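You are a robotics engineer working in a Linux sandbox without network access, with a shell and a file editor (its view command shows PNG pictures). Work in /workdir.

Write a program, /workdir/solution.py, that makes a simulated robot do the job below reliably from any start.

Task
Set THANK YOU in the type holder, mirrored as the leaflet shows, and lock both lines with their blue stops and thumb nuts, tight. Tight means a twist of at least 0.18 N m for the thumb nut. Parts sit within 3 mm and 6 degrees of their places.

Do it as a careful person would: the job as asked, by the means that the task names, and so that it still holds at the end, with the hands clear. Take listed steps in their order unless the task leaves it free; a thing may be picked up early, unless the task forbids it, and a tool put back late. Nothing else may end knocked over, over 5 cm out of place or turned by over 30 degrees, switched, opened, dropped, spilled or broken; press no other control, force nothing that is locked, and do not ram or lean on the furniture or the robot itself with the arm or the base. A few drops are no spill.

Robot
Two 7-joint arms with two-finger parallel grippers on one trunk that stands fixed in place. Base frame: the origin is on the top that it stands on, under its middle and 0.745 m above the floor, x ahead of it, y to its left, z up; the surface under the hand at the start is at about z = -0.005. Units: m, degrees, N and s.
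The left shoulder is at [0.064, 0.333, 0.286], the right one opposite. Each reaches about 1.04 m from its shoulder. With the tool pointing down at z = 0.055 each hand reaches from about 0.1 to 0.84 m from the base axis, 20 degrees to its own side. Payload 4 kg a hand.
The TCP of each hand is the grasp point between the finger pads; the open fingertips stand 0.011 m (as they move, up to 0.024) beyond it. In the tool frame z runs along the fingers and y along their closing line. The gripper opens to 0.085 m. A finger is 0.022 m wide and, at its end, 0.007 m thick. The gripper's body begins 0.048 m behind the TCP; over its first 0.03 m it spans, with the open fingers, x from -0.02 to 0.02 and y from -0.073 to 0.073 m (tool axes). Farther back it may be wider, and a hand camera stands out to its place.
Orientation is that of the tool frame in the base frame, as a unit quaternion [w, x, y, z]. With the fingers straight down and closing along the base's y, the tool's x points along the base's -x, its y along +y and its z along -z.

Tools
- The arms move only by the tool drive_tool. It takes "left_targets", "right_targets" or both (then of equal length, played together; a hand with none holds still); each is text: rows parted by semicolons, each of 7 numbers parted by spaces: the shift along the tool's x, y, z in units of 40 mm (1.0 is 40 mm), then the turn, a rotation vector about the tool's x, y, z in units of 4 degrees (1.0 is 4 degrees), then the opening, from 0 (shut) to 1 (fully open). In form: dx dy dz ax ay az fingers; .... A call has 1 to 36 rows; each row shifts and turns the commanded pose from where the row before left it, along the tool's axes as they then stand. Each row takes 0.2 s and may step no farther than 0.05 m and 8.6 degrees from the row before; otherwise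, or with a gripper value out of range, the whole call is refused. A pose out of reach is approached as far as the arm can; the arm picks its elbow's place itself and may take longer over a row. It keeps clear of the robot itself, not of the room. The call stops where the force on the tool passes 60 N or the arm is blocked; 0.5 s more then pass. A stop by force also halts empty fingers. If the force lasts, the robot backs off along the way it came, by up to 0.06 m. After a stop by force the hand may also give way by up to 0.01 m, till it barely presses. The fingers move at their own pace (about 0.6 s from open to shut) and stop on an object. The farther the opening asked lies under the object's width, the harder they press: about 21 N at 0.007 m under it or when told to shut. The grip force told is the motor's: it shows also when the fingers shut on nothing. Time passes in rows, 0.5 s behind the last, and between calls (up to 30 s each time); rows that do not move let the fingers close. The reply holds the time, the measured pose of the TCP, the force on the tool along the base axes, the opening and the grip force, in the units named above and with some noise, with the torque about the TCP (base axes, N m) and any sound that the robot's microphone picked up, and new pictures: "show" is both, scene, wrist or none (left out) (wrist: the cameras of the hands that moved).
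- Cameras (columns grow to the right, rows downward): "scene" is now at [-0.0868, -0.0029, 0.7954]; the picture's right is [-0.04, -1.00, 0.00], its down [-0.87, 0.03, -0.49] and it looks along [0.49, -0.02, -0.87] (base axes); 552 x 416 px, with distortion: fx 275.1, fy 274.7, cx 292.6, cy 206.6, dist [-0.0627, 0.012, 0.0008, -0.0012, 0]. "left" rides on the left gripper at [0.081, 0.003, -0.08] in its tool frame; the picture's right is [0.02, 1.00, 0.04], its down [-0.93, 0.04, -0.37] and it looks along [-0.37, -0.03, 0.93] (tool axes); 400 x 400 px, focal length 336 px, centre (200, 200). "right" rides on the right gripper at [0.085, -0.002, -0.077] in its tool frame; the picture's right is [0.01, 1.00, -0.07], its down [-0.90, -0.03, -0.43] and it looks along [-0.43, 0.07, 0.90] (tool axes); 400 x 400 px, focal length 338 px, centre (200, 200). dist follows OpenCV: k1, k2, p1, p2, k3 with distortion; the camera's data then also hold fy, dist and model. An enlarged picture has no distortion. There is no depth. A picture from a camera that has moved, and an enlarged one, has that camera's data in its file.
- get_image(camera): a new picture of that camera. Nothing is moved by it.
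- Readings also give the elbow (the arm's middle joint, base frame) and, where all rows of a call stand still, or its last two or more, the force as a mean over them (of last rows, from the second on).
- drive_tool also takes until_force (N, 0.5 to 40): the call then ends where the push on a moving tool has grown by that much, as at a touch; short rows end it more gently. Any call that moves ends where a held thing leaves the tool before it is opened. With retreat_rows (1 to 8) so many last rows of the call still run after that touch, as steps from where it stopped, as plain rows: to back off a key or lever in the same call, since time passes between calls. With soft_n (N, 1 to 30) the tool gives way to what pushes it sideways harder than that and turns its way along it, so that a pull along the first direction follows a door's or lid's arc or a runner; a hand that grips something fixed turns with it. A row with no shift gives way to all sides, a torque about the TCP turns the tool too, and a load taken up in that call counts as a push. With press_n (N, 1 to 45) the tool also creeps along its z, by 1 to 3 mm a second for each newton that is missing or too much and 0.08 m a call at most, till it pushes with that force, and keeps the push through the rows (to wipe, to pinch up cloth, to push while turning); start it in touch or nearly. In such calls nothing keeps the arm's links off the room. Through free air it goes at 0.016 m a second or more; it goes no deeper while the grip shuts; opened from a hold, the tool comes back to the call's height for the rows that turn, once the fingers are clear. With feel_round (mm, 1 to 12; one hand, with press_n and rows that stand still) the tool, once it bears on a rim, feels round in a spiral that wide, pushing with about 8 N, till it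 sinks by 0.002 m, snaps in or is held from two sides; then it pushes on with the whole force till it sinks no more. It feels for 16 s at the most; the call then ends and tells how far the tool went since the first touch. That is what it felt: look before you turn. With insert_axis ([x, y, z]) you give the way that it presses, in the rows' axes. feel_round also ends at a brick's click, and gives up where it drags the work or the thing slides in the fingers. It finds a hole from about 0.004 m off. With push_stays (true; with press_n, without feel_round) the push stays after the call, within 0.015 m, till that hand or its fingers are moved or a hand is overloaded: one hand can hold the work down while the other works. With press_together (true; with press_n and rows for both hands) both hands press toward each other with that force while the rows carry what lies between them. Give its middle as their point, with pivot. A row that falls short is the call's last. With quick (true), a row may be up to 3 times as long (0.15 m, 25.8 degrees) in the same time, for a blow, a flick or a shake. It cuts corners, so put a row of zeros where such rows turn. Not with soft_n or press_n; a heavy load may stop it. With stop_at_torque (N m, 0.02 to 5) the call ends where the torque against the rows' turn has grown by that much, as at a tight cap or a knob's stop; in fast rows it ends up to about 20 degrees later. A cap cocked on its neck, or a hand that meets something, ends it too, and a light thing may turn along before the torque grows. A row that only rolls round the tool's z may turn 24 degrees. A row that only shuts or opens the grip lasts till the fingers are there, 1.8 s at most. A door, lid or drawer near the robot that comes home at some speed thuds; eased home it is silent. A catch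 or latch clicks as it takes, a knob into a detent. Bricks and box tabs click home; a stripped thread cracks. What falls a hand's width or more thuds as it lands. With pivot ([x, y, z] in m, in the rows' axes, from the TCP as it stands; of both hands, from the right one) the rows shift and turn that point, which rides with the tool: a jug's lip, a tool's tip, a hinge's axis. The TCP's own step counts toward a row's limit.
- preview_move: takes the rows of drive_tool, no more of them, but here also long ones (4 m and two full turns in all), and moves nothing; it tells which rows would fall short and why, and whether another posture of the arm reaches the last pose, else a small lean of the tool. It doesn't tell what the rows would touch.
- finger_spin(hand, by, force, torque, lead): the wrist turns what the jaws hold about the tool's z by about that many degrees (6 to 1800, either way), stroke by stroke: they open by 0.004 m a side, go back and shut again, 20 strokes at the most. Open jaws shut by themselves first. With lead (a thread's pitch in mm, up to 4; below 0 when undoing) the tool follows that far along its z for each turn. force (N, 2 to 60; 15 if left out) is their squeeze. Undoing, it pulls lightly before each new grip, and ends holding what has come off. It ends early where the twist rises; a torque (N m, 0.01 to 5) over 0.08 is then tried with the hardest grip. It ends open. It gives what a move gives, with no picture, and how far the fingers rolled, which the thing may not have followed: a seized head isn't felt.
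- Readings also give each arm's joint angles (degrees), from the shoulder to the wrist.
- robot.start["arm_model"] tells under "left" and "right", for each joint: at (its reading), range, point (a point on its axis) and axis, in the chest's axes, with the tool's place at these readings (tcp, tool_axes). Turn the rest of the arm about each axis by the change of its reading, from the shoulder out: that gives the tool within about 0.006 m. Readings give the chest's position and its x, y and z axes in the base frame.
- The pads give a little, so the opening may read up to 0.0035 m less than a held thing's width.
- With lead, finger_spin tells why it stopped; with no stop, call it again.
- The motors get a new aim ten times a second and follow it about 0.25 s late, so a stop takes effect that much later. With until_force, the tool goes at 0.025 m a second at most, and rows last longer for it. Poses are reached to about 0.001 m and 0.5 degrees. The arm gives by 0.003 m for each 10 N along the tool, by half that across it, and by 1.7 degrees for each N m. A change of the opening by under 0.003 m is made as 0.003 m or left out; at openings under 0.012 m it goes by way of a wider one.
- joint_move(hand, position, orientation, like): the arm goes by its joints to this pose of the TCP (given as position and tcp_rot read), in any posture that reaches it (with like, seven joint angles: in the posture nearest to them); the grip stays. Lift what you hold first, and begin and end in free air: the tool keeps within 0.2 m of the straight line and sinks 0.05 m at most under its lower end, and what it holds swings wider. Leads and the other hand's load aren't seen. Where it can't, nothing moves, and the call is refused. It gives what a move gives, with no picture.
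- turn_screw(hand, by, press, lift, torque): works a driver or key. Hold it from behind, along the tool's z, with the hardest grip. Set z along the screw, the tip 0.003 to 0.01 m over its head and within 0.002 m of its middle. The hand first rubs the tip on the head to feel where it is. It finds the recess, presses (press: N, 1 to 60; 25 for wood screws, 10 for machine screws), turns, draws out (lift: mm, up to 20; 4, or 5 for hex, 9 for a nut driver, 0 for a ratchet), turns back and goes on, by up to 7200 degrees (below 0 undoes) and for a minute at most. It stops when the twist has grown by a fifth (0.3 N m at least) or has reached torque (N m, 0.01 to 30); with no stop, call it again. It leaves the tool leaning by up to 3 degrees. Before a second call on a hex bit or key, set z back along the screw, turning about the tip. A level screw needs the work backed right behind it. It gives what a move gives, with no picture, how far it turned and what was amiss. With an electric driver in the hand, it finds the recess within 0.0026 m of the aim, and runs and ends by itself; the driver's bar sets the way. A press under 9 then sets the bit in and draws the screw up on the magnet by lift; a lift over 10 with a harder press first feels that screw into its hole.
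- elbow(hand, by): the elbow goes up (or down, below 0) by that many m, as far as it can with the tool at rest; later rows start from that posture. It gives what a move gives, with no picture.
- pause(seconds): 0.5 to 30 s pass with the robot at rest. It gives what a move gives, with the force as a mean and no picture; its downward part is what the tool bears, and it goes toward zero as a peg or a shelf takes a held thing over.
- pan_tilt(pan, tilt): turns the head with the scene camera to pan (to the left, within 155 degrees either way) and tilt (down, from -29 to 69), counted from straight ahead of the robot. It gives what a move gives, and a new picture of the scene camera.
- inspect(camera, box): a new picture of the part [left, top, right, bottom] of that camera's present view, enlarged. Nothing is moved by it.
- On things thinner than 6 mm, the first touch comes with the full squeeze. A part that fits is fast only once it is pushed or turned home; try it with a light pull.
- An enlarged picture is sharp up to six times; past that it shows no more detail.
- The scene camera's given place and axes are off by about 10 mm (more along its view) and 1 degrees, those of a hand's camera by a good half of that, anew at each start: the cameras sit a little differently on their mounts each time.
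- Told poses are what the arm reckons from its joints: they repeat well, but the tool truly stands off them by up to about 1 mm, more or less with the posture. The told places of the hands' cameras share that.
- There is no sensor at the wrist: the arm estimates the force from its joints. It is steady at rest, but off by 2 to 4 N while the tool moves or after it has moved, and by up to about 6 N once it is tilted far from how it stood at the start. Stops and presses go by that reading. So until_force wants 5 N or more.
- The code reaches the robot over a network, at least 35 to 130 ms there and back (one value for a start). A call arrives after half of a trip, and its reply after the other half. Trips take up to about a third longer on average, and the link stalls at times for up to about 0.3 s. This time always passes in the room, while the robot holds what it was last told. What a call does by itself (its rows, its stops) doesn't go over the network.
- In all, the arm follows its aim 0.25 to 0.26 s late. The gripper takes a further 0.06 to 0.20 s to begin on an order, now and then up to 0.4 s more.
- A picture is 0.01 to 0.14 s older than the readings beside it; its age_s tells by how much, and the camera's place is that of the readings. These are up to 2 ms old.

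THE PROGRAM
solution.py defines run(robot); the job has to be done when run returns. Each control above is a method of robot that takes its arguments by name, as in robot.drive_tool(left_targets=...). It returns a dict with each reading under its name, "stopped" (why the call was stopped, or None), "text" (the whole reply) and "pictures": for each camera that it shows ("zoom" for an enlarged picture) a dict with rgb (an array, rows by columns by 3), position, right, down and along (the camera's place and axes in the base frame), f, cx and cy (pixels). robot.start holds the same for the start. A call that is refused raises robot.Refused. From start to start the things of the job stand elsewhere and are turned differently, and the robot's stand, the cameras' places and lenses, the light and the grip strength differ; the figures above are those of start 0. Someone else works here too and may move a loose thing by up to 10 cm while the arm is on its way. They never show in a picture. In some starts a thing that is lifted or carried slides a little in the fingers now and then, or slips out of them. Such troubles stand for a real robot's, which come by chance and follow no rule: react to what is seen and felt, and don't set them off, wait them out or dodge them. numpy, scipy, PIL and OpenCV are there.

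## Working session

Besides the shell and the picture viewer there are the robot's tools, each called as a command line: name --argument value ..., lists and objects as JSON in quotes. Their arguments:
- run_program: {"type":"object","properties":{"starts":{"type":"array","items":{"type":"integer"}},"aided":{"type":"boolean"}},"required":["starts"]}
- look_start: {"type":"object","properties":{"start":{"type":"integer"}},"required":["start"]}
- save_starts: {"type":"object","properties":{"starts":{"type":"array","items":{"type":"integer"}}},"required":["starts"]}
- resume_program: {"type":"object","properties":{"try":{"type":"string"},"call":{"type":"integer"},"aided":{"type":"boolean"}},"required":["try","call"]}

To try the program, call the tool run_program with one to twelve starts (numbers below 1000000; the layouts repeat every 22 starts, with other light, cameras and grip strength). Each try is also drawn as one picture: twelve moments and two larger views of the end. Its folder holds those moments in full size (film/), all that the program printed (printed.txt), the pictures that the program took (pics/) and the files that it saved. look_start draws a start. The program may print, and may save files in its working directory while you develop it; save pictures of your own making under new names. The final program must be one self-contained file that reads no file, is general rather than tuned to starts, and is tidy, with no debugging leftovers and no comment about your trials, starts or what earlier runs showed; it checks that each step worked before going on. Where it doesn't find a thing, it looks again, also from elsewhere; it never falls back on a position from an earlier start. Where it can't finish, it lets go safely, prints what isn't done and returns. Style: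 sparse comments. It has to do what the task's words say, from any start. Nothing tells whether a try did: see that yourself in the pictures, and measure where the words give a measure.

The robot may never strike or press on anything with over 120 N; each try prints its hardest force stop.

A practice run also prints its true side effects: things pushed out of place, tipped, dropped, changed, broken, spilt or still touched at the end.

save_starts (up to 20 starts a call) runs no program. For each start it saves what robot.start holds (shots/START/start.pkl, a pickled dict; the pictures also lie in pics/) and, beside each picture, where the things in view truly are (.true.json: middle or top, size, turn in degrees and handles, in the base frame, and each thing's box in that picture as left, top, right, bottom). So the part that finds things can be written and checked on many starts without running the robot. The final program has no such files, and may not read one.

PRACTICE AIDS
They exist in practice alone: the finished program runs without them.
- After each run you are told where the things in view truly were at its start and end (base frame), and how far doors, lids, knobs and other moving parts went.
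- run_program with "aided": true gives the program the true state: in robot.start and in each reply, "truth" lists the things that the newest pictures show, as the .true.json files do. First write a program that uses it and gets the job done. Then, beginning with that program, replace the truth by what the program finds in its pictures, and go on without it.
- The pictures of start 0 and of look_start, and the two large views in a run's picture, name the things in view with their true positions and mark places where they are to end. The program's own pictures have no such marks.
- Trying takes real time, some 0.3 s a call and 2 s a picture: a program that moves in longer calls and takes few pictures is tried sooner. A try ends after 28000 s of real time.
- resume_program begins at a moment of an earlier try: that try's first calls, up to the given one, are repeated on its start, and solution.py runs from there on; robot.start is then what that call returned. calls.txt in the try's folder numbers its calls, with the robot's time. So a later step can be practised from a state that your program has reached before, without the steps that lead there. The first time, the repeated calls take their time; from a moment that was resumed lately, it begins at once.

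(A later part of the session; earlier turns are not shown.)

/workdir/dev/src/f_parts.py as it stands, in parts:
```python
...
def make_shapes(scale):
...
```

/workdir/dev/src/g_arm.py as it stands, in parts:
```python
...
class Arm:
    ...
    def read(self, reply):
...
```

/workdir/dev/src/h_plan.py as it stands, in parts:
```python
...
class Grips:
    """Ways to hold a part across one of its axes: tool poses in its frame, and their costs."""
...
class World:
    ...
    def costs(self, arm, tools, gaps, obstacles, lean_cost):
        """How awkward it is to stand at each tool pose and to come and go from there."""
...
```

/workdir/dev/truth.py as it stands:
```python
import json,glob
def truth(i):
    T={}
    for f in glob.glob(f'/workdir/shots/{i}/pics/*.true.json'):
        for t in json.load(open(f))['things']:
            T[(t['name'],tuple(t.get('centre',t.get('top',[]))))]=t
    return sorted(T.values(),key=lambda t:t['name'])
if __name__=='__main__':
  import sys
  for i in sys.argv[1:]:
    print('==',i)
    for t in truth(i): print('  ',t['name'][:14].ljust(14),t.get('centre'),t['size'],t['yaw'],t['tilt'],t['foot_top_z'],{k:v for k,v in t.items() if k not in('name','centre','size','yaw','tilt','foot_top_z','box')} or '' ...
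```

```bash
cd /workdir && cat dev/src/h_*.py dev/t11.py dev/dv.py
```

```text
# ---------------------------------------------------------------- planning

PICK_PLAY, RELEASE_PLAY, SPIN_PLAY = 11 * MM, 7 * MM, 6 * MM
BACK_OFF = frame(-0.055 * Z)
OVERLOOKS = frame([(-0.035, 0, -0.09), (-0.02, 0.04, -0.08), (-0.02, -0.04, -0.08), (0, 0, -0.12), (0.04, 0, -0.09)])
ACROSS_Y, ACROSS_X, ACROSS_Z = np.eye(3), turn(Z, 90), turn(X, 90)


class Grips:
    """Ways to hold a part across one of its axes: tool poses in its frame, and their costs."""

    def __init__(self, shape, across):
        half = abs(shape.half @ across)
        self.width = 2 * half[1]
        u, v = np.meshgrid(*(np.arange(0.35 * MM - h, h, 0.7 * MM) for h in half[::2]))
        face = np.column_stack([u.ravel(), 0 * u.ravel(), v.ravel()])
        solid, side = Obstacles(-1, shape.boxes), (half[1] - 0.02 * MM) * Y
        face = face[np.all(solid.distance(np.stack([face + side, face - side]) @ across.T) < 0, 0)]
        shift, depth = (w.reshape(-1, 1) * MM for w in np.meshgrid(np.arange(-12, 12.1, 1.5), np.arange(6, 23, 1.2)))
        tools, costs = [], []
        for axes in turn(Y, np.arange(0, 360, 10)):
            x, _, z = (face @ axes).T
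            touched = (abs(x - x.mean() - shift) < FINGER_HALF_WIDTH) & (z < z.min() + depth - MM)
            weights = touched / np.maximum(touched.sum(1, keepdims=True), 1)
            spread = np.sqrt(abs(weights @ (x ** 2 + z ** 2) - (weights @ x) ** 2 - (weights @ z) ** 2)) / MM
            lever = (weights @ x - x.mean()) / MM
            off_centre = abs(lever - shift[:, 0] / MM)
            good = (touched.sum(1) >= min(100, 0.33 * len(face))) & (off_centre < 6.8)
            places = (x.mean() + shift) * X + (z.min() + depth - tip_reach(self.width)) * Z
            for flip in turn(Z, [0, 180]):
                tools.append(frame(axes=across @ axes) @ frame(places[good], flip))
                costs.append(60 / spread[good] + 0.1 * off_centre[good] ** 2 + 0.2 * abs(lever[good]))
        self.tools, self.costs = np.concatenate(tools), np.concatenate(costs)


@dataclass(eq=False)
class Slot:
    """A part's place in the holder's frame, and the part once it is there."""

    shape: Shape
    line: int
    pose: np.ndarray
    part: Sighting = None
    tight: bool = False

    def __str__(self):
        return f"the {self.shape.name} of line {self.line + 1}"


def make_slots(shapes, scale):
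    """All places, in the leaflet's order: spacing blocks, letters, stops, nuts."""
    blocks, letters, stops, nuts = [], [], [], []
    for line, names in enumerate(LINES):
        end = np.array([0, CHANNEL_Y[line], -CHANNEL_DEPTH]) * scale * MM
        stud = end + STUD_X[line] * scale * MM * X
        for name in names:
            shape = shapes[name]
            (letters if name in LETTERS else blocks).append(Slot(shape, line, frame(end + shape.half * [-1, 0, 1])))
            end = end - (2 * shape.half[0] + 0.05 * MM) * X
        stops.append(Slot(shapes["stop"], line, frame(stud + (BLOCK_HEIGHT / 2 * Z - STOP_HOLE * X) * scale * MM)))
        nuts.append(Slot(shapes["nut"], line, frame(stud + (STOP_PLATE + NUT_HEIGHT / 2) * scale * MM * Z)))
    return blocks + letters + stops + nuts


@dataclass(eq=False)
class Plan:
    """Which arm holds a part how, and where the part goes: into a slot, or onto the table."""

    cost: float
    arm: Arm
    grip: np.ndarray
    width: float
    goal: np.ndarray
    slot: Slot = None


def cheapest(plans):
    return min((plan for plan in plans if plan and np.isfinite(plan.cost)), key=lambda plan: plan.cost, default=None)


class World:
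    """What is known of the table, and the plans that follow from it."""

    def __init__(self, arms):
        self.arms = arms
        self.table, self.scale = TALLEST, USUAL_SCALE
        self.holder = self.holder_model = self.map = None
        self.shapes, self.slots, self.parts, self.leaflet, self.board = {}, [], [], [], []
        self.failures = []
        self._grips = {}

    def grips(self, shape, across=ACROSS_Y):
        key = shape.name, across.tobytes()
        if key not in self._grips:
            self._grips[key] = Grips(shape, across)
        return self._grips[key]

    def loose_parts(self):
        return [part for part in self.parts if all(slot.part is not part for slot in self.slots)]

    def part_boxes(self, without=None):
        return [item for part in self.parts if part is not without for item in moved(part.pose, part.shape.boxes)]

    def rods(self, arm):
        """The arms' columns, the head's mast and the other arm."""
        rods = [(0 * Z, 0.3 * Z, 0.05), (0.3 * Z, np.array([-0.14, 0, 0.85]), 0.06)]
        for other in self.arms:
            rods += [(other.base, other.base + 0.3 * Z, 0.049)] + other.rods() * (other is not arm)
        return rods

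    def screens(self, arm, tool):
        """What may block the view of a hand's camera, but for the hand."""
        _, elbow, wrist = elbow_up(arm.base, tool)
        own = [(arm.base + SHOULDER_Z * Z, elbow, 0.06), (elbow, wrist, 0.05)]
        return self.leaflet + [rod_box(*rod) for rod in self.rods(arm) + own]

    def obstacles(self, arm, without=None):
        boxes = self.leaflet + self.board + self.part_boxes(without)
        boxes += [box((-0.053, 0.053), (-0.053, 0.053), (-0.02, 0.003), frame(other.base)) for other in self.arms]
        if self.holder_model:
            boxes += moved(shifted(self.holder, (CHAMFER_DEPTH + 1) * MM * Z), self.holder_model.boxes)
        return Obstacles(self.table + 1.5 * MM, boxes, self.rods(arm))

    def costs(self, arm, tools, gaps, obstacles, lean_cost):
        """How awkward it is to stand at each tool pose and to come and go from there."""
        flat = tools.reshape(-1, 4, 4)
        cost = np.where((lean_of(flat) < 63) & (abs(flat[:, 2, 1]) < 0.45), lean_cost * lean_of(flat), np.inf)
        close = obstacles.near(flat[:, :3, 3].mean(0), np.ptp(flat[:, :3, 3], axis=0).max() / 2 + 0.05)

        def fingers(poses):
            room = np.min([close.clearance(poses, finger_balls(gap)) for gap in gaps], 0) / MM
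            return np.where(room > 0.6, 2.5 * np.maximum(2.5 - room, 0), np.inf)

        def hand(poses):
            room = obstacles.arm_clearance(arm.base, poses, max(gaps)) / MM
            return np.where(room > 7, 0.5 * np.maximum(22 - room, 0), np.inf)

        def failed(poses):
            return sum(25 * (length(poses[:, :3, 3] - pose[:3, 3]) < 0.05) * (angle_between(poses, pose) < 8)
                       for other, pose in self.failures if other is arm)

        tests = [lambda poses: np.where(Obstacles(obstacles.table).clearance(poses, finger_balls(gaps[0])[::6]) > 0,
                                        0, np.inf),
                 lambda poses: strain(arm.base, poses), fingers, hand, failed,
                 lambda poses: 0.2 * strain(arm.base, poses @ BACK_OFF),
                 lambda poses: 0.2 * strain(arm.base, shifted(poses, 0.04 * Z)),
                 lambda poses: 0.2 * fingers(poses @ frame(-0.015 * Z)),
                 lambda poses: 0.2 * hand(poses @ BACK_OFF)]
        for test in tests:
            live = np.isfinite(cost)
            if live.any():
                cost[live] += test(flat[live])
        return cost.reshape(tools.shape[:-2])

    def pick_costs(self, arm, part, grips):
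        """For each grip: its cost, and the part's symmetry that gives it."""
        twins = part.shape.symmetries if part.shape.name == "nut" else part.shape.symmetries[:1]
        costs = self.costs(arm, part.pose @ twins[:, None] @ grips.tools, [grips.width, grips.width + PICK_PLAY],
                           self.obstacles(arm, part), 0.25)
        return costs.min(0) + grips.costs, twins[costs.argmin(0)]

    def round_slot(self, arm, slot, part=None):
        """The obstacles at a slot. The fingers keep off the line, however it stands across its channel."""
        obstacles = self.obstacles(arm, part)
        if slot.shape.name != "nut":
            obstacles.boxes += [(self.holder @ other.pose, other.shape.half + 3 * MM * Y)
                                for other in self.slots if other.part and other.line == slot.line]
        return obstacles

    def fits(self, arm, plan):
        """Whether a part can still be set as it now sits in the fingers."""
        tool, obstacles = self.holder @ plan.goal @ plan.grip, self.round_slot(arm, plan.slot)
        return (obstacles.clearance(tool, finger_balls(plan.width)) > -0.7 * MM
                and obstacles.arm_clearance(arm.base, tool, plan.width) > 3 * MM)

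    def place_costs(self, arm, slot, tools, width, part):
        """For each grip: the cost of setting a part in a slot, and its pose in the holder."""
        goals = slot.pose @ slot.shape.symmetries
        costs = self.costs(arm, self.holder @ goals[:, None] @ tools, [width, width + RELEASE_PLAY],
                           self.round_slot(arm, slot, part), 0.5)
        return costs.min(0), goals[costs.argmin(0)]

    def plan_setting(self, part, slot, active):
        """The best way to take a part straight to its slot, and the best that the slot allows."""
        grips, plans, ideals = self.grips(slot.shape), [], []
        for arm in self.arms:
            change = 12 * (arm is not active) + 12 * (arm.holder is None)
            place, goals = self.place_costs(arm, slot, grips.tools, grips.width, part)
            ideals.append(Plan(np.min(place + grips.costs) + change, arm, None, 0, None))
            if part.legible and np.isfinite(place).any():
                pick, twins = self.pick_costs(arm, part, grips)
                k = np.argmin(pick + place)
                plans.append(Plan(pick[k] + place[k] + change, arm, twins[k] @ grips.tools[k], grips.width,
                                  goals[k] @ inverse(twins[k]), slot))
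        return cheapest(plans), cheapest(ideals)

    def free_spots(self, arm, taker):
        """A few bare places, with their costs, for one arm to put a part and the taker to fetch it."""
        room = self.map.room()
        cells, room = self.map.cells[room > 0.035], room[room > 0.035]
        around = self.obstacles(arm)
        clear = Obstacles(-1, around.boxes, around.rods).distance(cells + 0.01 * Z)
        cost = 200 * np.maximum(0.12 - clear, 0) + 400 * np.maximum(0.07 - room, 0)
        cost += 15 * length(cells - self.holder[:3, 3]) + np.where(clear > 0.04, 0, np.inf)
        for other in (arm, taker):
            cost += 300 * np.maximum(abs(length(cells - other.base) - 0.46) - 0.1, 0)
        spots = []
        while len(spots) < 3 and np.isfinite(cost).any():
            spots.append((cost.min(), cells[np.argmin(cost)]))
            cost[length(cells - spots[-1][1]) < 0.08] = np.inf
        return spots

    def plan_rest(self, arm, taker, part, tools, costs, width):
        """The best of some grips and the best free place to put a part, as upright as it can be."""
        shape, plans, obstacles = part.shape, [], self.obstacles(arm, part)
        spots, headings = self.free_spots(arm, taker), turn(Z, np.arange(0, 360, 20))
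        rests = {tuple(np.round(axes[2], 2) + 0): axes
                 for axes in (rest @ twin[:3, :3] for twin in shape.symmetries for rest in shape.rests)}
        for axes in rests.values():
            upright = max((axes @ twin[:3, :3])[2, 2] for twin in shape.symmetries)
            lying = frame(-shape.foot(frame(axes=axes)) * Z, axes)
            held = lying @ tools
            fine = (Obstacles(0).clearance(held, finger_balls(width)) > 2.2 * MM) & (lean_of(held) < 63)
            order = np.flatnonzero(fine)[np.argsort((costs + 0.25 * lean_of(held))[fine])]
            _, firsts = np.unique(np.round(tools[order, :3, 0], 2), axis=0, return_index=True)
            chosen = order[np.sort(firsts)[:14]]
            for spot_cost, spot in spots if len(chosen) else ():
                goals = frame(spot, headings) @ lying
                total = self.costs(arm, goals[:, None] @ tools[chosen], [width, width + PICK_PLAY], obstacles, 0.25)
                facing = goals[:, :3, 0 if upright > 0.9 else 2] @ unit(spot - taker.base)
                total += costs[chosen] + 12 * abs(facing)[:, None] + spot_cost + 150 * (1 - upright)
                g, k = np.unravel_index(np.argmin(total), total.shape)
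                plans.append(Plan(total[g, k], arm, tools[chosen[k]], width, goals[g]))
        return cheapest(plans)

    def plan_relay(self, part, taker):
        plans = []
        for arm, across in itertools.product(self.arms, (ACROSS_Y, ACROSS_X, ACROSS_Z)):
            grips = self.grips(part.shape, across)
            pick, twins = self.pick_costs(arm, part, grips)
            pick += 20 * (arm is not taker) + 4 * (across is not ACROSS_Y)
            good = np.isfinite(pick)
            if good.any():
                plans.append(self.plan_rest(arm, taker, part, (twins @ grips.tools)[good], pick[good], grips.width))
        return cheapest(plans)

    def plan_strokes(self, slot, active):
        """The arm and grip that turn a nut farthest without meeting the stop's head. The plan's
        goal holds the angles between which the hand can turn."""
        grips, plans, angles = self.grips(slot.shape), [], np.arange(-60, 61, 3)
        nut, gaps = self.holder @ slot.pose, [grips.width, grips.width + SPIN_PLAY]
        for arm in self.arms:
            obstacles = self.obstacles(arm, slot.part)
            obstacles.boxes = [(pose, half + 0.8 * MM) for pose, half in obstacles.boxes]
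            rough = grips.costs + self.costs(arm, nut @ grips.tools, gaps, obstacles, 0.5)
            for k in [k for k in np.argsort(rough)[:60] if np.isfinite(rough[k])]:
                tools = nut @ frame(axes=turn(Z, angles)) @ grips.tools[k]
                runs, _ = ndimage.label(np.isfinite(self.costs(arm, tools, gaps, obstacles, 0)))
                free = angles[runs == runs[len(angles) // 2]]
                cost = rough[k] + 900 / (np.ptp(free) + 1) + 8 * (arm is not active)
                plans.append(Plan(cost, arm, grips.tools[k], grips.width, free[[-1, 0]], slot))
        return cheapest(plans)
exec(open('/workdir/dev/t5.py').read().split('def job')[0])
from truth import truth
def sim(st):
    start=pickle.load(open(f'shots/{st}/start.pkl','rb'));R=type('R',(),dict(start=start));arms=[Arm(R,'left'),Arm(R,'right')];w=World(arms)
    T={(t['name'],tuple(np.round(t['centre'][:2],2))):t for k in range(st,85,22) for t in truth(k)}
    for f in glob.glob(f'runs/00[89]_start{st}/data.pkl'): T.update({(t['name'],tuple(np.round(t['centre'][:2],2))):t for t in pickle.load(open(f,'rb'))['truth'].values()})
    T=list(T.values());L=[t for t in T if t['name']=='leaflet'];w.table=min(t['foot_top_z'][0] for t in T)
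    w.scale=np.mean([t['size'][0]/46.5 for t in T if t['name']=='end stop'] or [.96]);H=spot_holder(View(start['pictures']['scene']),[0.25,0,0.012],0.7,0.004)[0][1];H[2,3]=w.table+.0183*w.scale
    w.holder=H;w.holder_model=holder_model(w.scale);w.shapes=make_shapes(w.scale);w.slots=make_slots(w.shapes,w.scale)
    for l in L: w.leaflet+=leaflet_boxes(frame([*l['centre'][:2],w.table],turn(Z,l['yaw']))@frame([0,-l['size'][1]/2,0],turn(X,60)),l['size'][0])
    mid=apply(H,HOLDER_MIDDLE);w.map=TableMap(mid*[1,1,0]+w.table*Z);q=apply(inverse(H),w.map.cells)-HOLDER_MIDDLE;w.map.bare=(abs(q[...,0])<.45)&(q[...,1]>-.15)&(q[...,1]<.3)
    for t in T:
        n=nm(t['name'])
        if n in w.shapes and not any(length(p.place-t['centre'])<.015 for p in w.parts):
            ax=turn(Z,t['yaw'])@turn(Y,t['tilt'] if t['tilt']>45 else 0);sh=w.shapes[n];w.parts.append(Sighting(sh,frame([*t['centre'][:2],t['foot_top_z'][0]-sh.foot(frame(axes=ax))],ax)))
    for a in arms: a.pose=from_polar(a.base,[110*a.sign,.4,.45,0,0,0]);a.elbow=elbow_up(a.base,a.pose)[1]
    J=Job.__new__(Job);J.world=w;J.arm=min(arms,key=lambda a:abs(length(mid-a.base)-.42));J.arm.holder=H;o=f'{st}:';t0=time.time()
    for slot in w.slots:
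        c=[p for p in w.loose_parts() if p.shape is slot.shape];o+=' '+slot.shape.name[:2]
        if not c: p=Sighting(slot.shape,H);w.parts.append(p);o+='?'
        else:
            p=c[0]
            for k in range(4):
                try: pl=J.choose_plan(p,slot)
                except Unfinished: o+='!!UNREACH';break
                if not pl: o+='!!NONE';break
                J.arm=pl.arm;pl.arm.holder=H;g=(H@pl.goal if pl.slot else pl.goal);a,b=lean_of(p.pose@pl.grip),lean_of(g@pl.grip)
                o+=('' if pl.slot else '~')+pl.arm.side[0]+(f'({a:.0f},{b:.0f})' if a+b>1 else '')
                w.parts.remove(p)
                if plan_route(pl.arm.base,shifted(p.pose@pl.grip,.04*Z),shifted(g@pl.grip,.05*Z),w.obstacles(pl.arm),pl.width) is None: o+='!!ROUTE'
                w.parts.append(p)
                if pl.slot: break
                p.pose=pl.goal;p.relays+=1
        p.pose=H@slot.pose;slot.part=p
        if slot.shape.name=='nut':
            pl=w.plan_strokes(slot,J.arm);o+=f'[{pl.arm.side[0]}{lean_of(pl.grip):.0f} {np.ptp(pl.goal)}]' if pl else '!!SPIN'
    return o+f' {time.time()-t0:.0f}s'
if __name__=='__main__':
    from multiprocessing import Pool
    for o in Pool(2).imap(sim,[int(a) for a in sys.argv[1:]] or range(22)): print(o,flush=True)
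import glob,json,os,sys,pickle
for f in sorted(glob.glob('/workdir/dev/src/[a-y]_*.py')): exec(compile(open(f).read(),f,'exec'))
np.set_printoptions(suppress=True,precision=4,linewidth=170)
def loadpic(f):
    d=json.load(open(f[:-4]+'.json'));d['rgb']=cv2.imread(f)[:,:,::-1].copy();return d
def lastrun(start=None):
    return sorted(glob.glob('/workdir/runs/*'+('' if start is None else '_start%d'%start)))[-1]
def save(name,rgb): cv2.imwrite('/workdir/dev/'+name+'.png',np.ascontiguousarray(rgb[:,:,::-1]))
def tile(ims,cols):
    h=max(i.shape[0] for i in ims);w=max(i.shape[1] for i in ims)
    ims=[np.pad(i,((0,h-i.shape[0]),(0,w-i.shape[1]),(0,0))) for i in ims]
    while len(ims)%cols: ims.append(ims[0]*0)
    return np.vstack([np.hstack(ims[i:i+cols]) for i in range(0,len(ims),cols)])
def asview(d):
    v=View.__new__(View);v.__dict__.update(d);v._tones={};return v
```

```bash
cd /workdir && cat dev/src/i_*.py
```

```text
# ---------------------------------------------------------------- looking round

class Unfinished(Exception):
    """The job cannot go on."""


class Scout:
    """Moves the arms through free air and finds out where things are."""

    def __init__(self, robot):
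        self.robot = robot
        self.arms = [Arm(robot, "left"), Arm(robot, "right")]
        self.world = World(self.arms)
        self.arm = None

    def get_ready(self):
        """Lifts both hands over everything on the table."""
        for arm in self.arms:
            polar = to_polar(arm.base, arm.aim)
            polar[2] = max(polar[2], TALLEST + 0.08)
            arm.drive([from_polar(arm.base, polar)])
            polar[1:3] = 0.4, TALLEST + 0.15
            arm.drive([from_polar(arm.base, polar)], gap=0.03)
            polar[3:] = 0
            arm.take_posture(from_polar(arm.base, polar + [20 * arm.sign, 0, 0, 0, 0, 0]))

    def use(self, arm):
        """Makes an arm the working one, with the other out of its way."""
        if arm is not self.arm:
            self.arm = self.arms[arm is self.arms[0]]
            self.travel(from_polar(self.arm.base, [110 * self.arm.sign, 0.4, TALLEST + 0.15, 0, 0, 0]))
            self.arm = arm
        if arm.holder is None and self.world.slots:
            self.calibrate()

    def travel(self, goal, load=None):
        arm = self.arm
        route = plan_route(arm.base, arm.aim, goal, self.world.obstacles(arm), max(arm.gap, arm.opening), load)
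        if route is None:
            raise Setback("there is no clear way")
        for first in range(0, len(route), 30):
            arm.drive(route[first:first + 30])
            arm.raise_elbow()

    def stands(self, target, distances):
        """Safe tool poses that look at a point, their cameras' poses and the costs of going there."""
        arm, obstacles = self.arm, self.world.obstacles(self.arm)
        tools = np.concatenate([viewpoints(arm, target, distance) for distance in distances])
        cameras = tools @ arm.mount()
        cost = strain(arm.base, tools) + 100 * abs(length(cameras[:, :3, 3] - target) - distances[0])
        cost += 0.08 * abs(to_polar(arm.base, tools) - to_polar(arm.base, arm.aim))[:, 5] + 0.1 * lean_of(tools)
        safe = (np.isfinite(cost) & (obstacles.arm_clearance(arm.base, tools, arm.gap) > 0.03)
                & (obstacles.clearance(tools, finger_balls(arm.gap)[::5]) > 0.025))
        return tools[safe], cameras[safe], cost[safe]

    def look(self, target, distances, direction=-Z, heading=None, size=0.02):
        """Points the hand's camera at a target, as nearly along a direction as it can."""
        tools, cameras, cost = self.stands(target, distances)
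        cost += np.degrees(np.arccos(np.clip(unit(target - cameras[:, :3, 3]) @ unit(direction), -1, 1)))
        if heading is not None and len(tools):
            cost += 0.6 * abs(to_polar(self.arm.base, tools)[:, 5] - heading)
        clear = (k for k in np.argsort(cost) if not screened(
            target + size * CUBE[1::3], cameras[k, :3, 3], self.world.screens(self.arm, tools[k])).any())
        for k in itertools.islice(clear, 4):
            with suppress(Setback):
                self.travel(tools[k])
                return True
        return False

    def photo(self):
        return self.arm.photo().behind(self.world.screens(self.arm, self.arm.pose))

    def close_up(self, point, radius=0.045):
        return self.arm.close_up(point, radius).behind(self.world.screens(self.arm, self.arm.pose))

    def scene_views(self):
        yield View(self.robot.get_image(camera="scene")["pictures"]["scene"])
        for pan in (0, -60, 60, -120, 120):
            yield View(self.robot.pan_tilt(pan=pan, tilt=60)["pictures"]["scene"])

    def find_holder(self, first_view):
        model = holder_model(USUAL_SCALE)
        for scene in itertools.chain([first_view], self.scene_views()):
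            for likeness, pose in spot_holder(scene, [0.25, 0, 0.012], 0.7, 0.004):
                middle = apply(pose, HOLDER_MIDDLE)
                if likeness < 0.45:
                    continue
                self.use(min(self.arms, key=lambda arm: abs(length(middle - arm.base) - 0.42)))
                if self.look(middle, [0.48, 0.52], size=0.04):
                    view = self.photo()
                    found = track_holder(view, model, spot_holder(view, middle, 0.06, 0.002)[0][1])
                    if found.share > 0.7:
                        middle = view.at_height(apply(found.pose, HOLDER_MIDDLE), middle[2])
                        self.world.holder = frame(middle, turn(Z, bearing(found.pose[:, 0]))) @ frame(-HOLDER_MIDDLE)
                        return
        raise Unfinished("the type holder was not found")

    def find_leaflet(self):
        """Looks beside the holder for the leaflet, which stands tall, and gives the pictures."""
        for side in turn(Z, [0, 180, 90, -90]):
            axes, views = self.world.holder[:3, :3] @ side, []
            for along in (-0.08, 0.02, 0.12):
                target = apply(self.world.holder, HOLDER_MIDDLE) + axes @ [along, 0.25, 0.12]
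                if self.look(target, [0.5, 0.45, 0.4], axes @ [0, 0.6, -1], size=0.06):
                    views.append(self.photo())
            if self.note_leaflet(views, 0, 0.02):
                return views
        return []

    def note_leaflet(self, views, table, margin):
        for view in views:
            view.correct(self.arm.fix)
        found = find_leaflet(views, table)
        if found:
            self.world.leaflet = [(pose, half + margin) for pose, half in leaflet_boxes(*found)]
        return found

    def calibrate(self):
        """Learns how the working arm's camera truly sits, from views of the holder and the fingers."""
        arm, world, shots = self.arm, self.world, []
        arm.gap = 0.035
        for heading, distance, aside, slant in ((-85, 0.24, (0.03, 0), (0, 0)), (-45, 0.32, (-0.05, 0), (0.35, 0)),
                                                (0, 0.24, (0, -0.03), (-0.5, 0)), (0, 0.24, (0, 0), (0.3, 0)),
                                                (45, 0.32, (0.06, 0), (0, 0.4)), (85, 0.24, (-0.02, 0), (0, 0))):
            target = apply(world.holder, HOLDER_MIDDLE + [*aside, 0])
            if self.look(target, [distance, distance + 0.05], world.holder[:3, :3] @ [*slant, -1], heading):
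                shots.append((self.photo().behind(world.part_boxes()), arm.pose, arm.opening))
        holder, scale, finger = world.holder, world.scale, None
        for _ in range(3):
            sightings = [(view, track_holder(view, holder_model(scale), holder)) for view, _, _ in shots]
            sightings = [pair for pair in sightings if pair[1].share > 0.68]
            if len(sightings) < 2:
                raise Setback("the holder does not show clearly")
            arm.fix, holder, scale = fit_camera(sightings, holder, scale, bool(world.slots), finger)
            for view, _, _ in shots:
                view.correct(arm.fix)
            pad = np.array([0.0107, 0, 0.005])
            seen = pad + np.median([finger_offset(*shot) for shot in shots], 0)
            finger = apply(inverse(arm.told_mount), pad), apply(inverse(arm.mount()), seen)
        arm.holder = holder
        return scale

    def get_bearings(self):
        world = self.world
        first_view = next(self.scene_views())
        self.get_ready()
        self.find_holder(first_view)
        leaflet_views = self.find_leaflet()
        world.table = 0.05
        world.scale = retry(self.calibrate, 2)
        world.holder, world.holder_model = self.arm.holder, holder_model(world.scale)
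        world.table = world.holder[2, 3] - BODY_HEIGHT * world.scale * MM
        self.note_leaflet(leaflet_views, world.table, 0.003)
        world.shapes = make_shapes(world.scale)
        world.slots = make_slots(world.shapes, world.scale)
        world.map = TableMap(apply(world.holder, HOLDER_MIDDLE) * [1, 1, 0] + world.table * Z)
        self.survey(lambda: len(world.parts) >= len(world.slots), self.likely_cells(), 0.42)

    def likely_cells(self, beyond=0.0):
        """Weights for the search: high on the stretch of table along the holder."""
        world = self.world
        x, y, _ = np.moveaxis(apply(inverse(world.holder), world.map.cells) - HOLDER_MIDDLE, -1, 0)
        weights = np.where((abs(x) < 0.46) & (abs(y + 0.03) < 0.24), 1.2 - world.map.range, beyond)
        fixed = Obstacles(-1, world.leaflet, world.rods(self.arm))
        return weights * (world.map.range < 0.64) * (fixed.distance(world.map.cells + 0.01 * Z) > 0.02)

    def survey(self, satisfied, weights, distance):
        """Looks over the weighted cells of the table for parts, till it is satisfied."""
        cells, weights = self.world.map.cells[::2, ::2] + 0.012 * Z, weights[::2, ::2].copy()
        skipped, doubtful = np.zeros(weights.shape, bool), []
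        self.arm.gap = 0.02
        for _ in range(16):
            demand = ndimage.gaussian_filter(weights, 5, mode="constant") * (weights > 0) * ~skipped
            if satisfied() or demand.max() < 0.004:
                break
            target = cells[np.unravel_index(np.argmax(demand), demand.shape)]
            skipped |= length(cells - target) < 0.05
            if self.overlook(target, distance, cells[weights > 0], weights[weights > 0]):
                view = self.photo()
                self.world.map.update(view)
                weights[view.sees(cells[..., None, :] + 0.018 * CUBE[1::6], 8).all(-1)] = 0
                for point in small_things(view, target):
                    if not satisfied() and sum(length(point - other) < 0.015 for other in doubtful) < 2:
                        doubtful += [point] * self.examine(view, point)
        return satisfied()

    def overlook(self, target, distance, cells, weights):
        """Goes where the camera has the target and as many other cells as possible in view."""
        tools, cameras, cost = self.stands(target, [distance, 0.8 * distance])
        local = apply(inverse(cameras), cells)
        u, v = local[..., 0] / local[..., 2], local[..., 1] / local[..., 2]
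        steep = unit(cameras[:, None, :3, 3] - cells)[..., 2] > 0.7
        worth = weights * (0.2 + np.exp(-(length(cells - target) / 0.15) ** 2))
        covered = (abs(u) < 0.52) & (v > -0.52) & (v < 0.15) & steep
        gains = {k: (covered[k] & ~screened(cells, cameras[k, :3, 3], self.world.screens(self.arm, tools[k])))
                 @ worth / (60 + cost[k]) for k in np.argsort(-(covered @ worth) / (60 + cost))[:120]}
        for k in sorted(gains, key=gains.get, reverse=True)[:3]:
            if gains[k] > 0:
                with suppress(Setback):
                    self.travel(tools[k])
                    return True
        return False

    def examine(self, view, point):
        """Looks closely at something new, notes it if it is a part, and tells if it stays doubtful."""
        world = self.world
        known = any(length(view.at_height(part.place, point[2]) - point) < part.shape.half.max() + 6 * MM
                    for part in world.parts)
        in_holder = apply(inverse(world.holder), point) / MM / world.scale
        on_holder = BODY_X[0] < in_holder[0] < BODY_X[1] and abs(in_holder[1]) < BODY_Y[1]
        on_base = any(max(abs(point - arm.base)[:2]) < 0.055 for arm in self.arms)
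        if known or on_holder or on_base or length(point - world.holder[:3, 3]) > 0.7:
            return False
        if not view.sees(point + 0.01 * CUBE[1::6]).all():
            return False
        return not self.note(recognise([self.close_up(point)], point, world.shapes.values()))

    def note(self, part):
        """Adds a part to those known, in place of what was thought to be there."""
        world = self.world
        if not part or any(slot.part and length(slot.part.place - part.place) < 8 * MM for slot in world.slots):
            return None
        part.pose = shifted(part.pose, max(world.table - MM - part.shape.foot(part.pose), 0) * Z)
        for other in world.loose_parts():
            if length((other.place - part.place)[:2]) < 0.012:
                world.parts.remove(other)
        world.parts.append(part)
        return part

    def forget(self, part):
        if part in self.world.parts:
            self.world.parts.remove(part)

    def read_letter(self, part):
        """Looks from its sides at a letter whose face was not seen, and gives what is known then."""
        shapes, eyes = [self.world.shapes[name] for name in LETTERS], []
        sides = [sign * axis for axis in part.pose[:3, 2::-1].T if abs(axis[2]) < 0.5 for sign in (1, -1)]
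        for side in sides:
            if self.look(part.place, [0.22, 0.26, 0.32], -Z - side, size=0.01):
                view = self.close_up(part.place).behind(self.world.part_boxes(part))
                found = recognise([view], part.place, shapes)
                if found and found.legible:
                    self.forget(part)
                    return self.note(found)
                eyes.append(unit(view.eye - part.place))
        if abs(part.pose[2, 2]) < 0.5 and any(eye @ part.pose[:3, 2] > 0.3 for eye in eyes):
            turned = part.pose @ frame(axes=turn(X if abs(part.pose[2, 0]) < 0.5 else Y, [90, 180, 270]))
            part.pose = min(turned, key=lambda pose: max(eye @ pose[:3, 2] for eye in eyes))
        part.circled = True
        return part

    def find(self, shape, last_seen):
        """A loose part of that shape, or else a letter that could be it."""
        world = self.world

        def candidates():
            loose = world.loose_parts()
            return ([part for part in loose if part.shape is shape and part.legible]
                    or [part for part in loose if not part.legible and shape.name in LETTERS])

        searches = self.searches(candidates, last_seen)
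        while True:
            if not candidates() and next(searches, None) is None:
                raise Unfinished(f"no {shape.name} was found")
            part = min(candidates(), default=None, key=lambda part: (
                part.circled, round(abs(part.shape.half[0] - shape.half[0]) / MM), length(part.place - last_seen)))
            if part and (part.legible or part.circled):
                return part
            if part:
                self.read_letter(part)

    def searches(self, found, last_seen):
        """Ever wider searches for a missing part."""
        world = self.world
        for point in apply(world.holder, np.outer([-20, -60, -100, -140], X * MM) + 8 * MM * Z):
            if length((point - last_seen)[:2]) < 0.07 and self.look(point, [0.22, 0.26]):
                view = self.close_up(point, 0.06).behind(world.part_boxes())
                for spot in point + CUBE[1::3] * [0.013, 0.026, 0] @ world.holder[:3, :3].T:
                    if not found():
                        self.note(recognise([view], spot, world.shapes.values()))
                yield True
        yield self.survey(found, self.likely_cells(1) * (length(world.map.cells - last_seen) < 0.16), 0.36)
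        yield self.survey(found, self.likely_cells(0.2), 0.42)
        for arm in sorted(self.arms, key=lambda arm: arm is not self.arm):
            self.use(arm)
            for part in world.loose_parts():
                if not found() and self.look(part.place, [0.22, 0.28]):
                    self.note(recognise([self.close_up(part.place)], part.place, world.shapes.values()))
            yield self.survey(found, self.likely_cells(0.2), 0.32)

    def holder_in(self, view):
        """The holder's pose as a close-up from the working arm shows it."""
        holder = self.arm.holder
        fits = [self.world.holder_model.fit([view], holder @ frame(shift * MM), [1.5, 1.5, 0.1, 0, 0, 0.1], (4, 3, 2))
                for shift in CUBE[1::3] * 1.2]
        best = max(fits, key=merit_of)
        return best.pose if best.share > 0.45 else holder

    def check_slot(self, slot, view, raised=0.0):
        """Whether a close-up shows the slot's part sitting in its place."""
        others = self.world.part_boxes(slot.part)
        place = shifted(self.holder_in(view.behind(self.world.part_boxes())) @ slot.pose, raised * Z)
        found = settle(slot.shape, [view.behind(others)], place)
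        offset = view.at_height(found.place, place[2, 3]) - place[:3, 3]
        askew = angle_between(found.pose, place) * (slot.shape.name != "nut")
        return (found.share > 0.6 and length(offset) < 1.9 * MM and askew < 4.5
                and abs(found.place[2] - place[2, 3]) < 6 * MM)


def retry(step, times):
    for _ in range(times - 1):
        with suppress(Setback):
            return step()
    return step()
```

```bash
cd /workdir && cat dev/src/j_*.py
```

```text
# ---------------------------------------------------------------- the job

TIGHT = 0.18
THREAD_LENGTH, THREAD_PITCH = 4.2 * MM, 0.85 * MM


class Job(Scout):
    """Takes each part to its place and tightens the nuts."""

    def __init__(self, robot):
        super().__init__(robot)
        self.held = self.plan = None
        self.last_seen = None

    def work(self):
        self.get_bearings()
        slots = self.world.slots
        self.complete([slot for slot in slots if slot.shape.name not in ("stop", "nut")])
        self.complete([slot for slot in slots if slot.shape.name != "nut"])
        self.complete(slots)

    def complete(self, slots):
        """Fills the slots in order, then looks them all over and mends what is amiss."""
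        for _ in range(3):
            for slot in slots:
                self.last_seen = apply(self.world.holder, slot.pose[:3, 3])
                self.persist(lambda: slot.part or self.advance(slot), f"{slot} could not be set")
                if slot.shape.name == "nut":
                    self.persist(lambda: slot.tight or self.tighten(slot), f"{slot} could not be tightened", 4)
            if self.audit():
                return
        raise Unfinished("parts do not stay in their places")

    def persist(self, step, complaint, tries=14):
        for _ in range(tries):
            try:
                if step():
                    return
            except (Setback, self.robot.Refused):
                self.recover()
        raise Unfinished(complaint)

    def audit(self):
        """Looks at every part that has been set; those that are not in place count as loose again."""
        world, fine = self.world, True
        doubtful = [slot for slot in world.slots if slot.part]
        self.arm.gap = 0.03
        for slant, end in itertools.product((0, 0.3, -0.3), (-45 * MM, -115 * MM)):
            near = [slot for slot in doubtful if abs(slot.pose[0, 3] - end) < 0.045]
            target = apply(world.holder, [end, 0, 0.01])
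            if near and self.look(target, [0.24, 0.28], world.holder[:3, :3] @ [slant, 0.1, -1]):
                view = self.close_up(target, 0.06)
                doubtful = [slot for slot in doubtful if slot not in near or not self.check_slot(slot, view)]
        for slot in doubtful:
            slot.part, slot.tight, fine = None, False, False
        return fine

    def advance(self, slot):
        """Makes one move toward filling a slot, and tells if it is filled."""
        world = self.world
        later = [other for other in world.slots[world.slots.index(slot):] if other.part and other.line == slot.line]
        if later:
            if later[-1].tight:
                raise Unfinished(f"{slot} is out of place in a locked line")
            part, later[-1].part = later[-1].part, None
            return self.move(part, lambda part: world.plan_relay(part, self.arm))
        part = self.find(slot.shape, self.last_seen)
        return self.move(part, lambda part: self.choose_plan(part, slot))

    def choose_plan(self, part, slot):
        """Straight into the slot if that is easy enough, else by way of a free spot."""
        straight, ideal = self.world.plan_setting(part, slot, self.arm)
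        if not ideal:
            raise Unfinished(f"no hand can get to the place of {slot}")
        if straight and straight.cost < ideal.cost + 30 + 100 * part.relays:
            return straight
        return self.world.plan_relay(part, ideal.arm) or straight

    def move(self, part, planner):
        self.last_seen = part.place
        plan = planner(part)
        if not plan:
            return self.make_room(part)
        for _ in range(4):
            self.use(plan.arm)
            part = self.approach(part, plan)
            gaps = [plan.width, plan.width + PICK_PLAY]
            around = self.world.obstacles(self.arm, part)
            if min(around.clearance(part.pose @ plan.grip, finger_balls(gap)) for gap in gaps) > 0:
                break
            plan = planner(part)
            if not plan:
                return False
            if plan.arm is self.arm and angle_between(part.pose @ plan.grip, self.arm.aim) < 15:
                break
        else:
            return False
        self.pick(part, plan)
        return self.set_in() if plan.slot else self.put_down()

    def make_room(self, part):
        """Gets to know more of the table, or takes away the neighbour that blocks a part."""
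        world = self.world
        near = [other for other in world.loose_parts() if 0 < length(other.place - part.place) < 0.07]
        for other in sorted(near, key=lambda other: length(other.place - part.place)):
            if world.plan_relay(other, self.arm):
                return self.move(other, lambda other: world.plan_relay(other, self.arm))
        self.forget(part)
        between = np.mean([arm.base for arm in self.arms], 0) + 0.3 * X
        self.survey(lambda: False, 1.0 * (length(world.map.cells - between) < 0.2), 0.42)
        return False

    def approach(self, part, plan):
        """Brings the open hand over a part and measures from two sides where it is now."""
        arm, world, views = self.arm, self.world, []
        arm.gap = plan.width + PICK_PLAY
        grip, around = part.pose @ plan.grip, world.obstacles(arm)
        first = next((tool for tool in grip @ OVERLOOKS if np.isfinite(strain(arm.base, tool))
                      and around.arm_clearance(arm.base, tool, arm.gap) > 0.012
                      and around.clearance(tool, finger_balls(arm.gap)) > 0.01), None)
        try:
            for tool in [first] * (first is not None) + [grip @ BACK_OFF]:
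                arm.drive([tool]) if views else self.travel(tool)
                views.insert(0, self.close_up(part.place).behind(world.part_boxes(part)))
        except Setback:
            world.failures.append((arm, grip))
            raise
        found = recognise(views, part.place, world.shapes.values(), part)
        if not found or found.shape is not part.shape or angle_between(found.pose, part.pose) > 20:
            self.forget(part)
            self.note(found)
            raise Setback(f"the {part.shape.name} is not as it was")
        part.pose = found.pose
        return part

    def reach_in(self, tool):
        """Lowers the open fingers round a part."""
        self.arm.drive([tool @ frame(-0.03 * Z)], step=0.015, swing=5)
        self.arm.drive([tool], step=0.004, touching=True, until_force=9)
        if length((self.arm.pose - tool)[:3, 3]) > 2.5 * MM:
            self.world.failures.append((self.arm, tool))
            raise Setback("the fingers met something")

    def pick(self, part, plan):
        arm = self.arm
        self.reach_in(part.pose @ plan.grip)
        arm.set_gap(0)
        if abs(arm.opening - plan.width) > 3.5 * MM:
            self.world.failures.append((arm, arm.pose))
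            raise Setback(f"the {part.shape.name} is not between the fingers")
        self.forget(part)
        self.held, self.plan = part, plan
        plan.grip = plan.grip @ frame(apply(inverse(part.pose @ plan.grip), arm.pose[:3, 3]) * [1, 0, 1])
        self.lift()

    def lift(self):
        self.arm.drive([shifted(self.arm.aim, 0.04 * Z)], step=0.012)

    def carry(self, pose):
        """Takes the held part through free air to a pose."""
        hull = apply(inverse(self.plan.grip), self.held.shape.hull[::2])
        self.travel(pose @ self.plan.grip, np.column_stack([hull, np.zeros(len(hull))]))

    def check_hold(self):
        """Measures how the held part sits in the fingers, and gives the close-up."""
        arm, plan, shape = self.arm, self.plan, self.held.shape
        if arm.opening < plan.width - 4 * MM:
            raise Setback(f"the {shape.name} slipped out")
        expected, axes = arm.pose @ inverse(plan.grip), arm.pose[:3, :3]
        view = self.close_up(expected[:3, 3] - 0.012 * Z)
        found = shape.fit([view], expected, [0.15, 1, 0.15, 0.1, 0.3, 0.1], axes=axes)
        edges = EdgeMap(view, found.place, 0.012)
        turned = [edges.slide(shape, frame(expected[:3, 3], tilt @ expected[:3, :3]), unit(view.eye - found.place))
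                  for tilt in turn(axes[:, 1], np.arange(-32, 33, 4))]
        slid = max((shape.fit([view], guess.pose, [3, 1, 3, 0.1, 5, 0.1], axes=axes)
                    for guess in [found, *sorted(turned, key=merit_of)[-4:]]), key=merit_of)
        if slid.merit > 1.08 * found.merit:
            found = slid
        if found.share < 0.55:
            raise Setback(f"the {shape.name} sits askew in the fingers")
        plan.grip = inverse(found.pose) @ arm.pose
        return view.behind(moved(found.pose, shape.boxes) + self.world.part_boxes())

    def set_in(self):
        """Takes the held part into its slot, and tells if it is seen there afterwards."""
        arm, world, plan, slot = self.arm, self.world, self.plan, self.plan.slot
        on_stud = slot.shape.name in ("stop", "nut")
        raised = THREAD_LENGTH * (slot.shape.name == "nut")
        gap = frame(-2.5 * MM * X * (not on_stud))
        height = 0.029 - 2 * raised
        self.carry(shifted(arm.holder @ gap @ plan.goal, 0.05 * Z))
        self.last_seen = apply(arm.holder, slot.pose[:3, 3])
        for trial in np.array([(0, 0, 0), (-1.3, 0, 0), (1.3, 0, 0), (0, 1, 0), (0, -1, 0)]) * MM:
            arm.drive([shifted(arm.holder @ gap @ plan.goal, height * Z) @ plan.grip], step=0.012, swing=4)
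            holder = self.holder_in(self.check_hold())
            if not world.fits(arm, plan):
                raise Setback(f"the {slot.shape.name} has slid too far in the fingers")
            tool = holder @ shifted(gap, trial) @ plan.goal @ plan.grip
            arm.drive([shifted(tool, (height - 3 * MM) * Z)], step=0.008, swing=4)
            if self.lower(tool, raised, on_stud):
                break
            self.lift_to(tool[2, 3] + height)
        else:
            raise Setback(f"{slot} does not go in")
        if not on_stud:
            home = shifted(holder @ plan.goal, 0.4 * MM * Z) @ plan.grip
            arm.drive([home, shifted(home, -MM * Z)], step=0.001, touching=True)
        part, part.pose = self.held, world.holder @ slot.pose
        self.release(RELEASE_PLAY)
        slot.part = part
        if not self.check_slot(slot, self.close_up(part.place), raised):
            slot.part = None
        return slot.part

    def lower(self, tool, raised, firmly):
        """Lowers the held part till it bears on something, and tells if it is all the way down."""
        depth = -1.5 * MM if firmly else 0.4 * MM
        self.arm.drive([shifted(tool, depth * Z)], step=0.0015, touching=True, until_force=6)
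        return self.arm.pose[2, 3] - tool[2, 3] < raised + 2 * MM

    def lift_to(self, z):
        self.arm.drive([shifted(self.arm.aim, max(z - self.arm.aim[2, 3], 0) * Z)], step=0.012)

    def put_down(self):
        """Puts the held part on the table, to be taken up anew."""
        arm, plan, part = self.arm, self.plan, self.held
        self.carry(shifted(plan.goal, 0.04 * Z))
        self.last_seen = plan.goal[:3, 3]
        with suppress(Setback):
            self.check_hold()
        arm.drive([shifted(plan.goal, 0.014 * Z) @ plan.grip], step=0.01, swing=4)
        self.lower(plan.goal @ plan.grip, 0, True)
        part.pose, part.circled = plan.goal, False
        part.relays += 1
        self.release(PICK_PLAY)
        return False

    def release(self, play):
        self.world.parts.append(self.held)
        self.held = None
        self.arm.set_gap(self.arm.opening + play)
        self.arm.drive([self.arm.aim @ BACK_OFF], step=0.012)

    def recover(self):
        """Gets the working hand empty and clear of things after a step went wrong."""
        arm, world = self.arm, self.world
        for _ in range(3):
            with suppress(Setback, self.robot.Refused):
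                if self.held and arm.opening < 6 * MM:
                    self.held, self.last_seen = None, arm.pose[:3, 3] * [1, 1, 0]
                if not self.held:
                    if arm.pose[2, 3] < world.table + 0.075:
                        arm.set_gap(max(arm.gap, arm.opening + RELEASE_PLAY * (arm.gap == 0)))
                    return self.lift_to(world.table + 0.1)
                self.lift_to(world.table + 0.1)
                plan = world.plan_rest(arm, arm, self.held, self.plan.grip[None], np.zeros(1), self.plan.width)
                self.plan = plan or Plan(0, arm, self.plan.grip, self.plan.width, self.held.pose)
                return self.put_down()

    def twist(self, axis, readings):
        """The twist that the hand feels about an upright axis through a point."""
        arm, values = self.arm, []
        for k in range(readings):
            if k:
                arm.read(self.robot.pause(seconds=0.5))
            values.append(arm.torque[2] + np.cross(arm.pose[:3, 3] - axis, arm.force)[2])
        return np.mean(values)

    def stroke(self, nut, plan, start, end, readings=1):
        """Grips a nut and turns it. The twist that is let go with it is the twist that it bore."""
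        def arc(first, last, sink):
            shares = np.linspace(0, 1, int(abs(last - first) / 8) + 2)
            return frame(-sink * np.outer(shares, Z), turn(Z, first + shares * (last - first)))[1:]

        arm = self.arm
        now = bearing((inverse(nut) @ arm.aim @ inverse(plan.grip))[:, 0])
        arm.drive(nut @ arc(now, start, 0) @ plan.grip, swing=8.4)
        arm.set_gap(0)
        if abs(arm.opening - plan.width) > 3.5 * MM:
            raise Setback("the nut is not between the fingers")
        arm.drive(nut @ arc(start, end, THREAD_PITCH * (start - end) / 360) @ plan.grip, swing=8.4, touching=True)
        loaded = self.twist(nut[:3, 3], readings)
        arm.set_gap(plan.width + SPIN_PLAY)
        return loaded - self.twist(nut[:3, 3], readings)

    def tighten(self, slot):
        """Runs a nut down in short strokes, till it bears the twist that counts as tight."""
        plan = self.world.plan_strokes(slot, self.arm)
        if not plan:
            raise Unfinished(f"no hand can turn {slot}")
        self.use(plan.arm)
        arm, (start, end) = self.arm, plan.goal
        arm.gap = plan.width + SPIN_PLAY
        self.travel(arm.holder @ slot.pose @ plan.grip @ frame(-0.03 * Z))
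        nut = self.holder_in(self.close_up(slot.part.place).behind(self.world.part_boxes())) @ slot.pose
        self.reach_in(nut @ plan.grip)
        turned = 0
        while turned < 2.2 * 360 * THREAD_LENGTH / THREAD_PITCH and not slot.tight:
            turned += start - end
            if self.stroke(nut, plan, start, end) > 0.6 * TIGHT:
                self.stroke(nut, plan, start, end)
                twists = [self.stroke(nut, plan, angle / 2, -angle / 2, 4) for angle in (9, 12, 15)]
                slot.tight = max(twists) > TIGHT + 0.02
        arm.drive([arm.aim @ BACK_OFF], step=0.012)
        return slot.tight

    def stand_clear(self):
        if self.arm:
            self.recover()
            with suppress(Setback, self.robot.Refused):
                polar = to_polar(self.arm.base, self.arm.aim)
                polar[1:5] = 0.4, TALLEST + 0.1, 0, 0
                self.travel(from_polar(self.arm.base, polar))

    def undone(self):
        slots = self.world.slots
        return ([f"{slot} is not set" for slot in slots if not slot.part]
                + [f"{slot} is not tight" for slot in slots if slot.shape.name == "nut" and not slot.tight]
                or ["nothing is set"])


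def run(robot):
    job = Job(robot)
    try:
        job.work()
        print("THANK YOU is set and both lines are locked.")
    except (Unfinished, Setback, robot.Refused) as reason:
        print(f"Stopped because {reason}. Not done: {'; '.join(job.undone())}.")
    finally:
        job.stand_clear()
```

```bash
cd /workdir && cat dev/truth.py; head -20 dev/t5.py; OMP_NUM_THREADS=1 timeout 500 python3 dev/t11.py 0 1 2>&1 | tail -30
```

```text
import json,glob
def truth(i):
    T={}
    for f in glob.glob(f'/workdir/shots/{i}/pics/*.true.json'):
        for t in json.load(open(f))['things']:
            T[(t['name'],tuple(t.get('centre',t.get('top',[]))))]=t
    return sorted(T.values(),key=lambda t:t['name'])
if __name__=='__main__':
  import sys
  for i in sys.argv[1:]:
    print('==',i)
    for t in truth(i): print('  ',t['name'][:14].ljust(14),t.get('centre'),t['size'],t['yaw'],t['tilt'],t['foot_top_z'],{k:v for k,v in t.items() if k not in('name','centre','size','yaw','tilt','foot_top_z','box')} or '')
exec(open('/workdir/dev/dv.py').read())
import time
def overlay(v,f,size=None,col=(255,0,0)):
    im=v.rgb.copy()
    for f in (f if isinstance(f,list) else [f]):
      if f:
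        for q in v.project(apply(f.pose,f.shape.strokes[f.shape.facing(v,f.pose),0])): cv2.circle(im,tuple(np.rint(q).astype(int)),1,col,-1)
    return im if size is None else cv2.resize(im,(size,size),interpolation=cv2.INTER_AREA)
def nm(n): return n[7].upper() if 'letter' in n else {'end stop':'stop','thumb nut':'nut'}.get(n,n)
def job(f):
    D=pickle.load(open(f,'rb'));fix,H,s,P=pickle.load(open(f.replace('data','cal'),'rb'));S=make_shapes(s);tab=H[2,3]-15.9*MM*s;out=[]
    for k,p in D['zoom']:
        t=D['truth'][k];v=View(p,fix);c=np.array(t['centre']);t0=time.time()
        r=recognise(v,v.at_height(c+np.random.uniform(-.006,.006,3)*[1,1,0],tab+.012),S.values());dt=time.time()-t0
        ok=r is not None and r.shape.name==nm(t['name'])
        txt=f"{f.split('start')[1].split('/')[0]} {nm(t['name'])[:6]} t{t['tilt']}>"+(f"{r.shape.name[:6]} {r.share:.2f} m{r.merit:.0f} t{np.degrees(np.arccos(r.pose[2,2].clip(-1,1))):.0f} z{(r.shape.foot(r.pose)-t['foot_top_z'][0])/MM:.0f}" if r else 'None')
        good=ok and r.share>0.7 and abs(np.degrees(np.arccos(r.pose[2,2].clip(-1,1)))-t['tilt'])<3 and abs(r.shape.foot(r.pose)-t['foot_top_z'][0])<.007 and t['tilt']==0
        im=overlay(v,r)[67:333,67:333].copy();cv2.putText(im,txt,(2,14),0,.45,(255,255,255),1)
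        out.append((good,r.share if r else 0,im,txt,dt))
    return out
                    ~~~~^^^^^^^^^^^^^^^
  File "/workdir/dev/t11.py", line 24, in sim
    try: pl=J.choose_plan(p,slot)
            ~~~~~~~~~~~~~^^^^^^^^
  File "/workdir/dev/src/j_job.py", line 74, in choose_plan
    straight, ideal = self.world.plan_setting(part, slot, self.arm)
                      ~~~~~~~~~~~~~~~~~~~~~~~^^^^^^^^^^^^^^^^^^^^^^
  File "/workdir/dev/src/h_plan.py", line 187, in plan_setting
    grips, plans, ideals = self.grips(slot.shape), [], []
                           ~~~~~~~~~~^^^^^^^^^^^^
  File "/workdir/dev/src/h_plan.py", line 97, in grips
    self._grips[key] = Grips(shape, across)
                       ~~~~~^^^^^^^^^^^^^^^
  File "/workdir/dev/src/h_plan.py", line 25, in __init__
    touched = (abs(x - x.mean() - shift) < FINGER_HALF_WIDTH) & (z < z.min() + depth - MM)
                                                                     ~~~~~^^
    return umr_minimum(a, axis, None, out, keepdims, initial, where)
ValueError: zero-size array to reduction operation minimum which has no identity
"""

The above exception was the direct cause of the following exception:

Traceback (most recent call last):
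  File "/workdir/dev/t11.py", line 40, in <module>
    for o in Pool(2).imap(sim,[int(a) for a in sys.argv[1:]] or range(22)): print(o,flush=True)
             ~~~~~~~~~~~~^^^^^^^^^^^^^^^^^^^^^^^^^^^^^^^^^^^^^^^^^^^^^^^^^
ValueError: zero-size array to reduction operation minimum which has no identity
```

```bash
cd /workdir && cat > /tmp/a.py <<'E'
exec(open('/workdir/dev/dv.py').read())
from truth import truth
S=make_shapes(.96)
for n,s in S.items():
    o=[]
    for a in (ACROSS_Y,ACROSS_X,ACROSS_Z):
        try: g=Grips(s,a);o.append((len(g.tools),round(g.width*1e3,1),round(g.costs.min(),1)))
        except Exception as e: o.append(repr(e)[:30])
    print(n,s.half*1e3,o)
for t in truth(0): print(t['name'],t['size'],t['centre'],t['foot_top_z'])
E
PYTHONPATH=dev python3 /tmp/a.py
```

```text
Traceback (most recent call last):
  File "/tmp/a.py", line 1, in <module>
    exec(open('/workdir/dev/dv.py').read())
    ~~~~^^^^^^^^^^^^^^^^^^^^^^^^^^^^^^^^^^^
  File "<string>", line 2, in <module>
  File "/workdir/dev/src/a_geo.py", line 8, in <module>
    import cv2
ModuleNotFoundError: No module named 'cv2'
```

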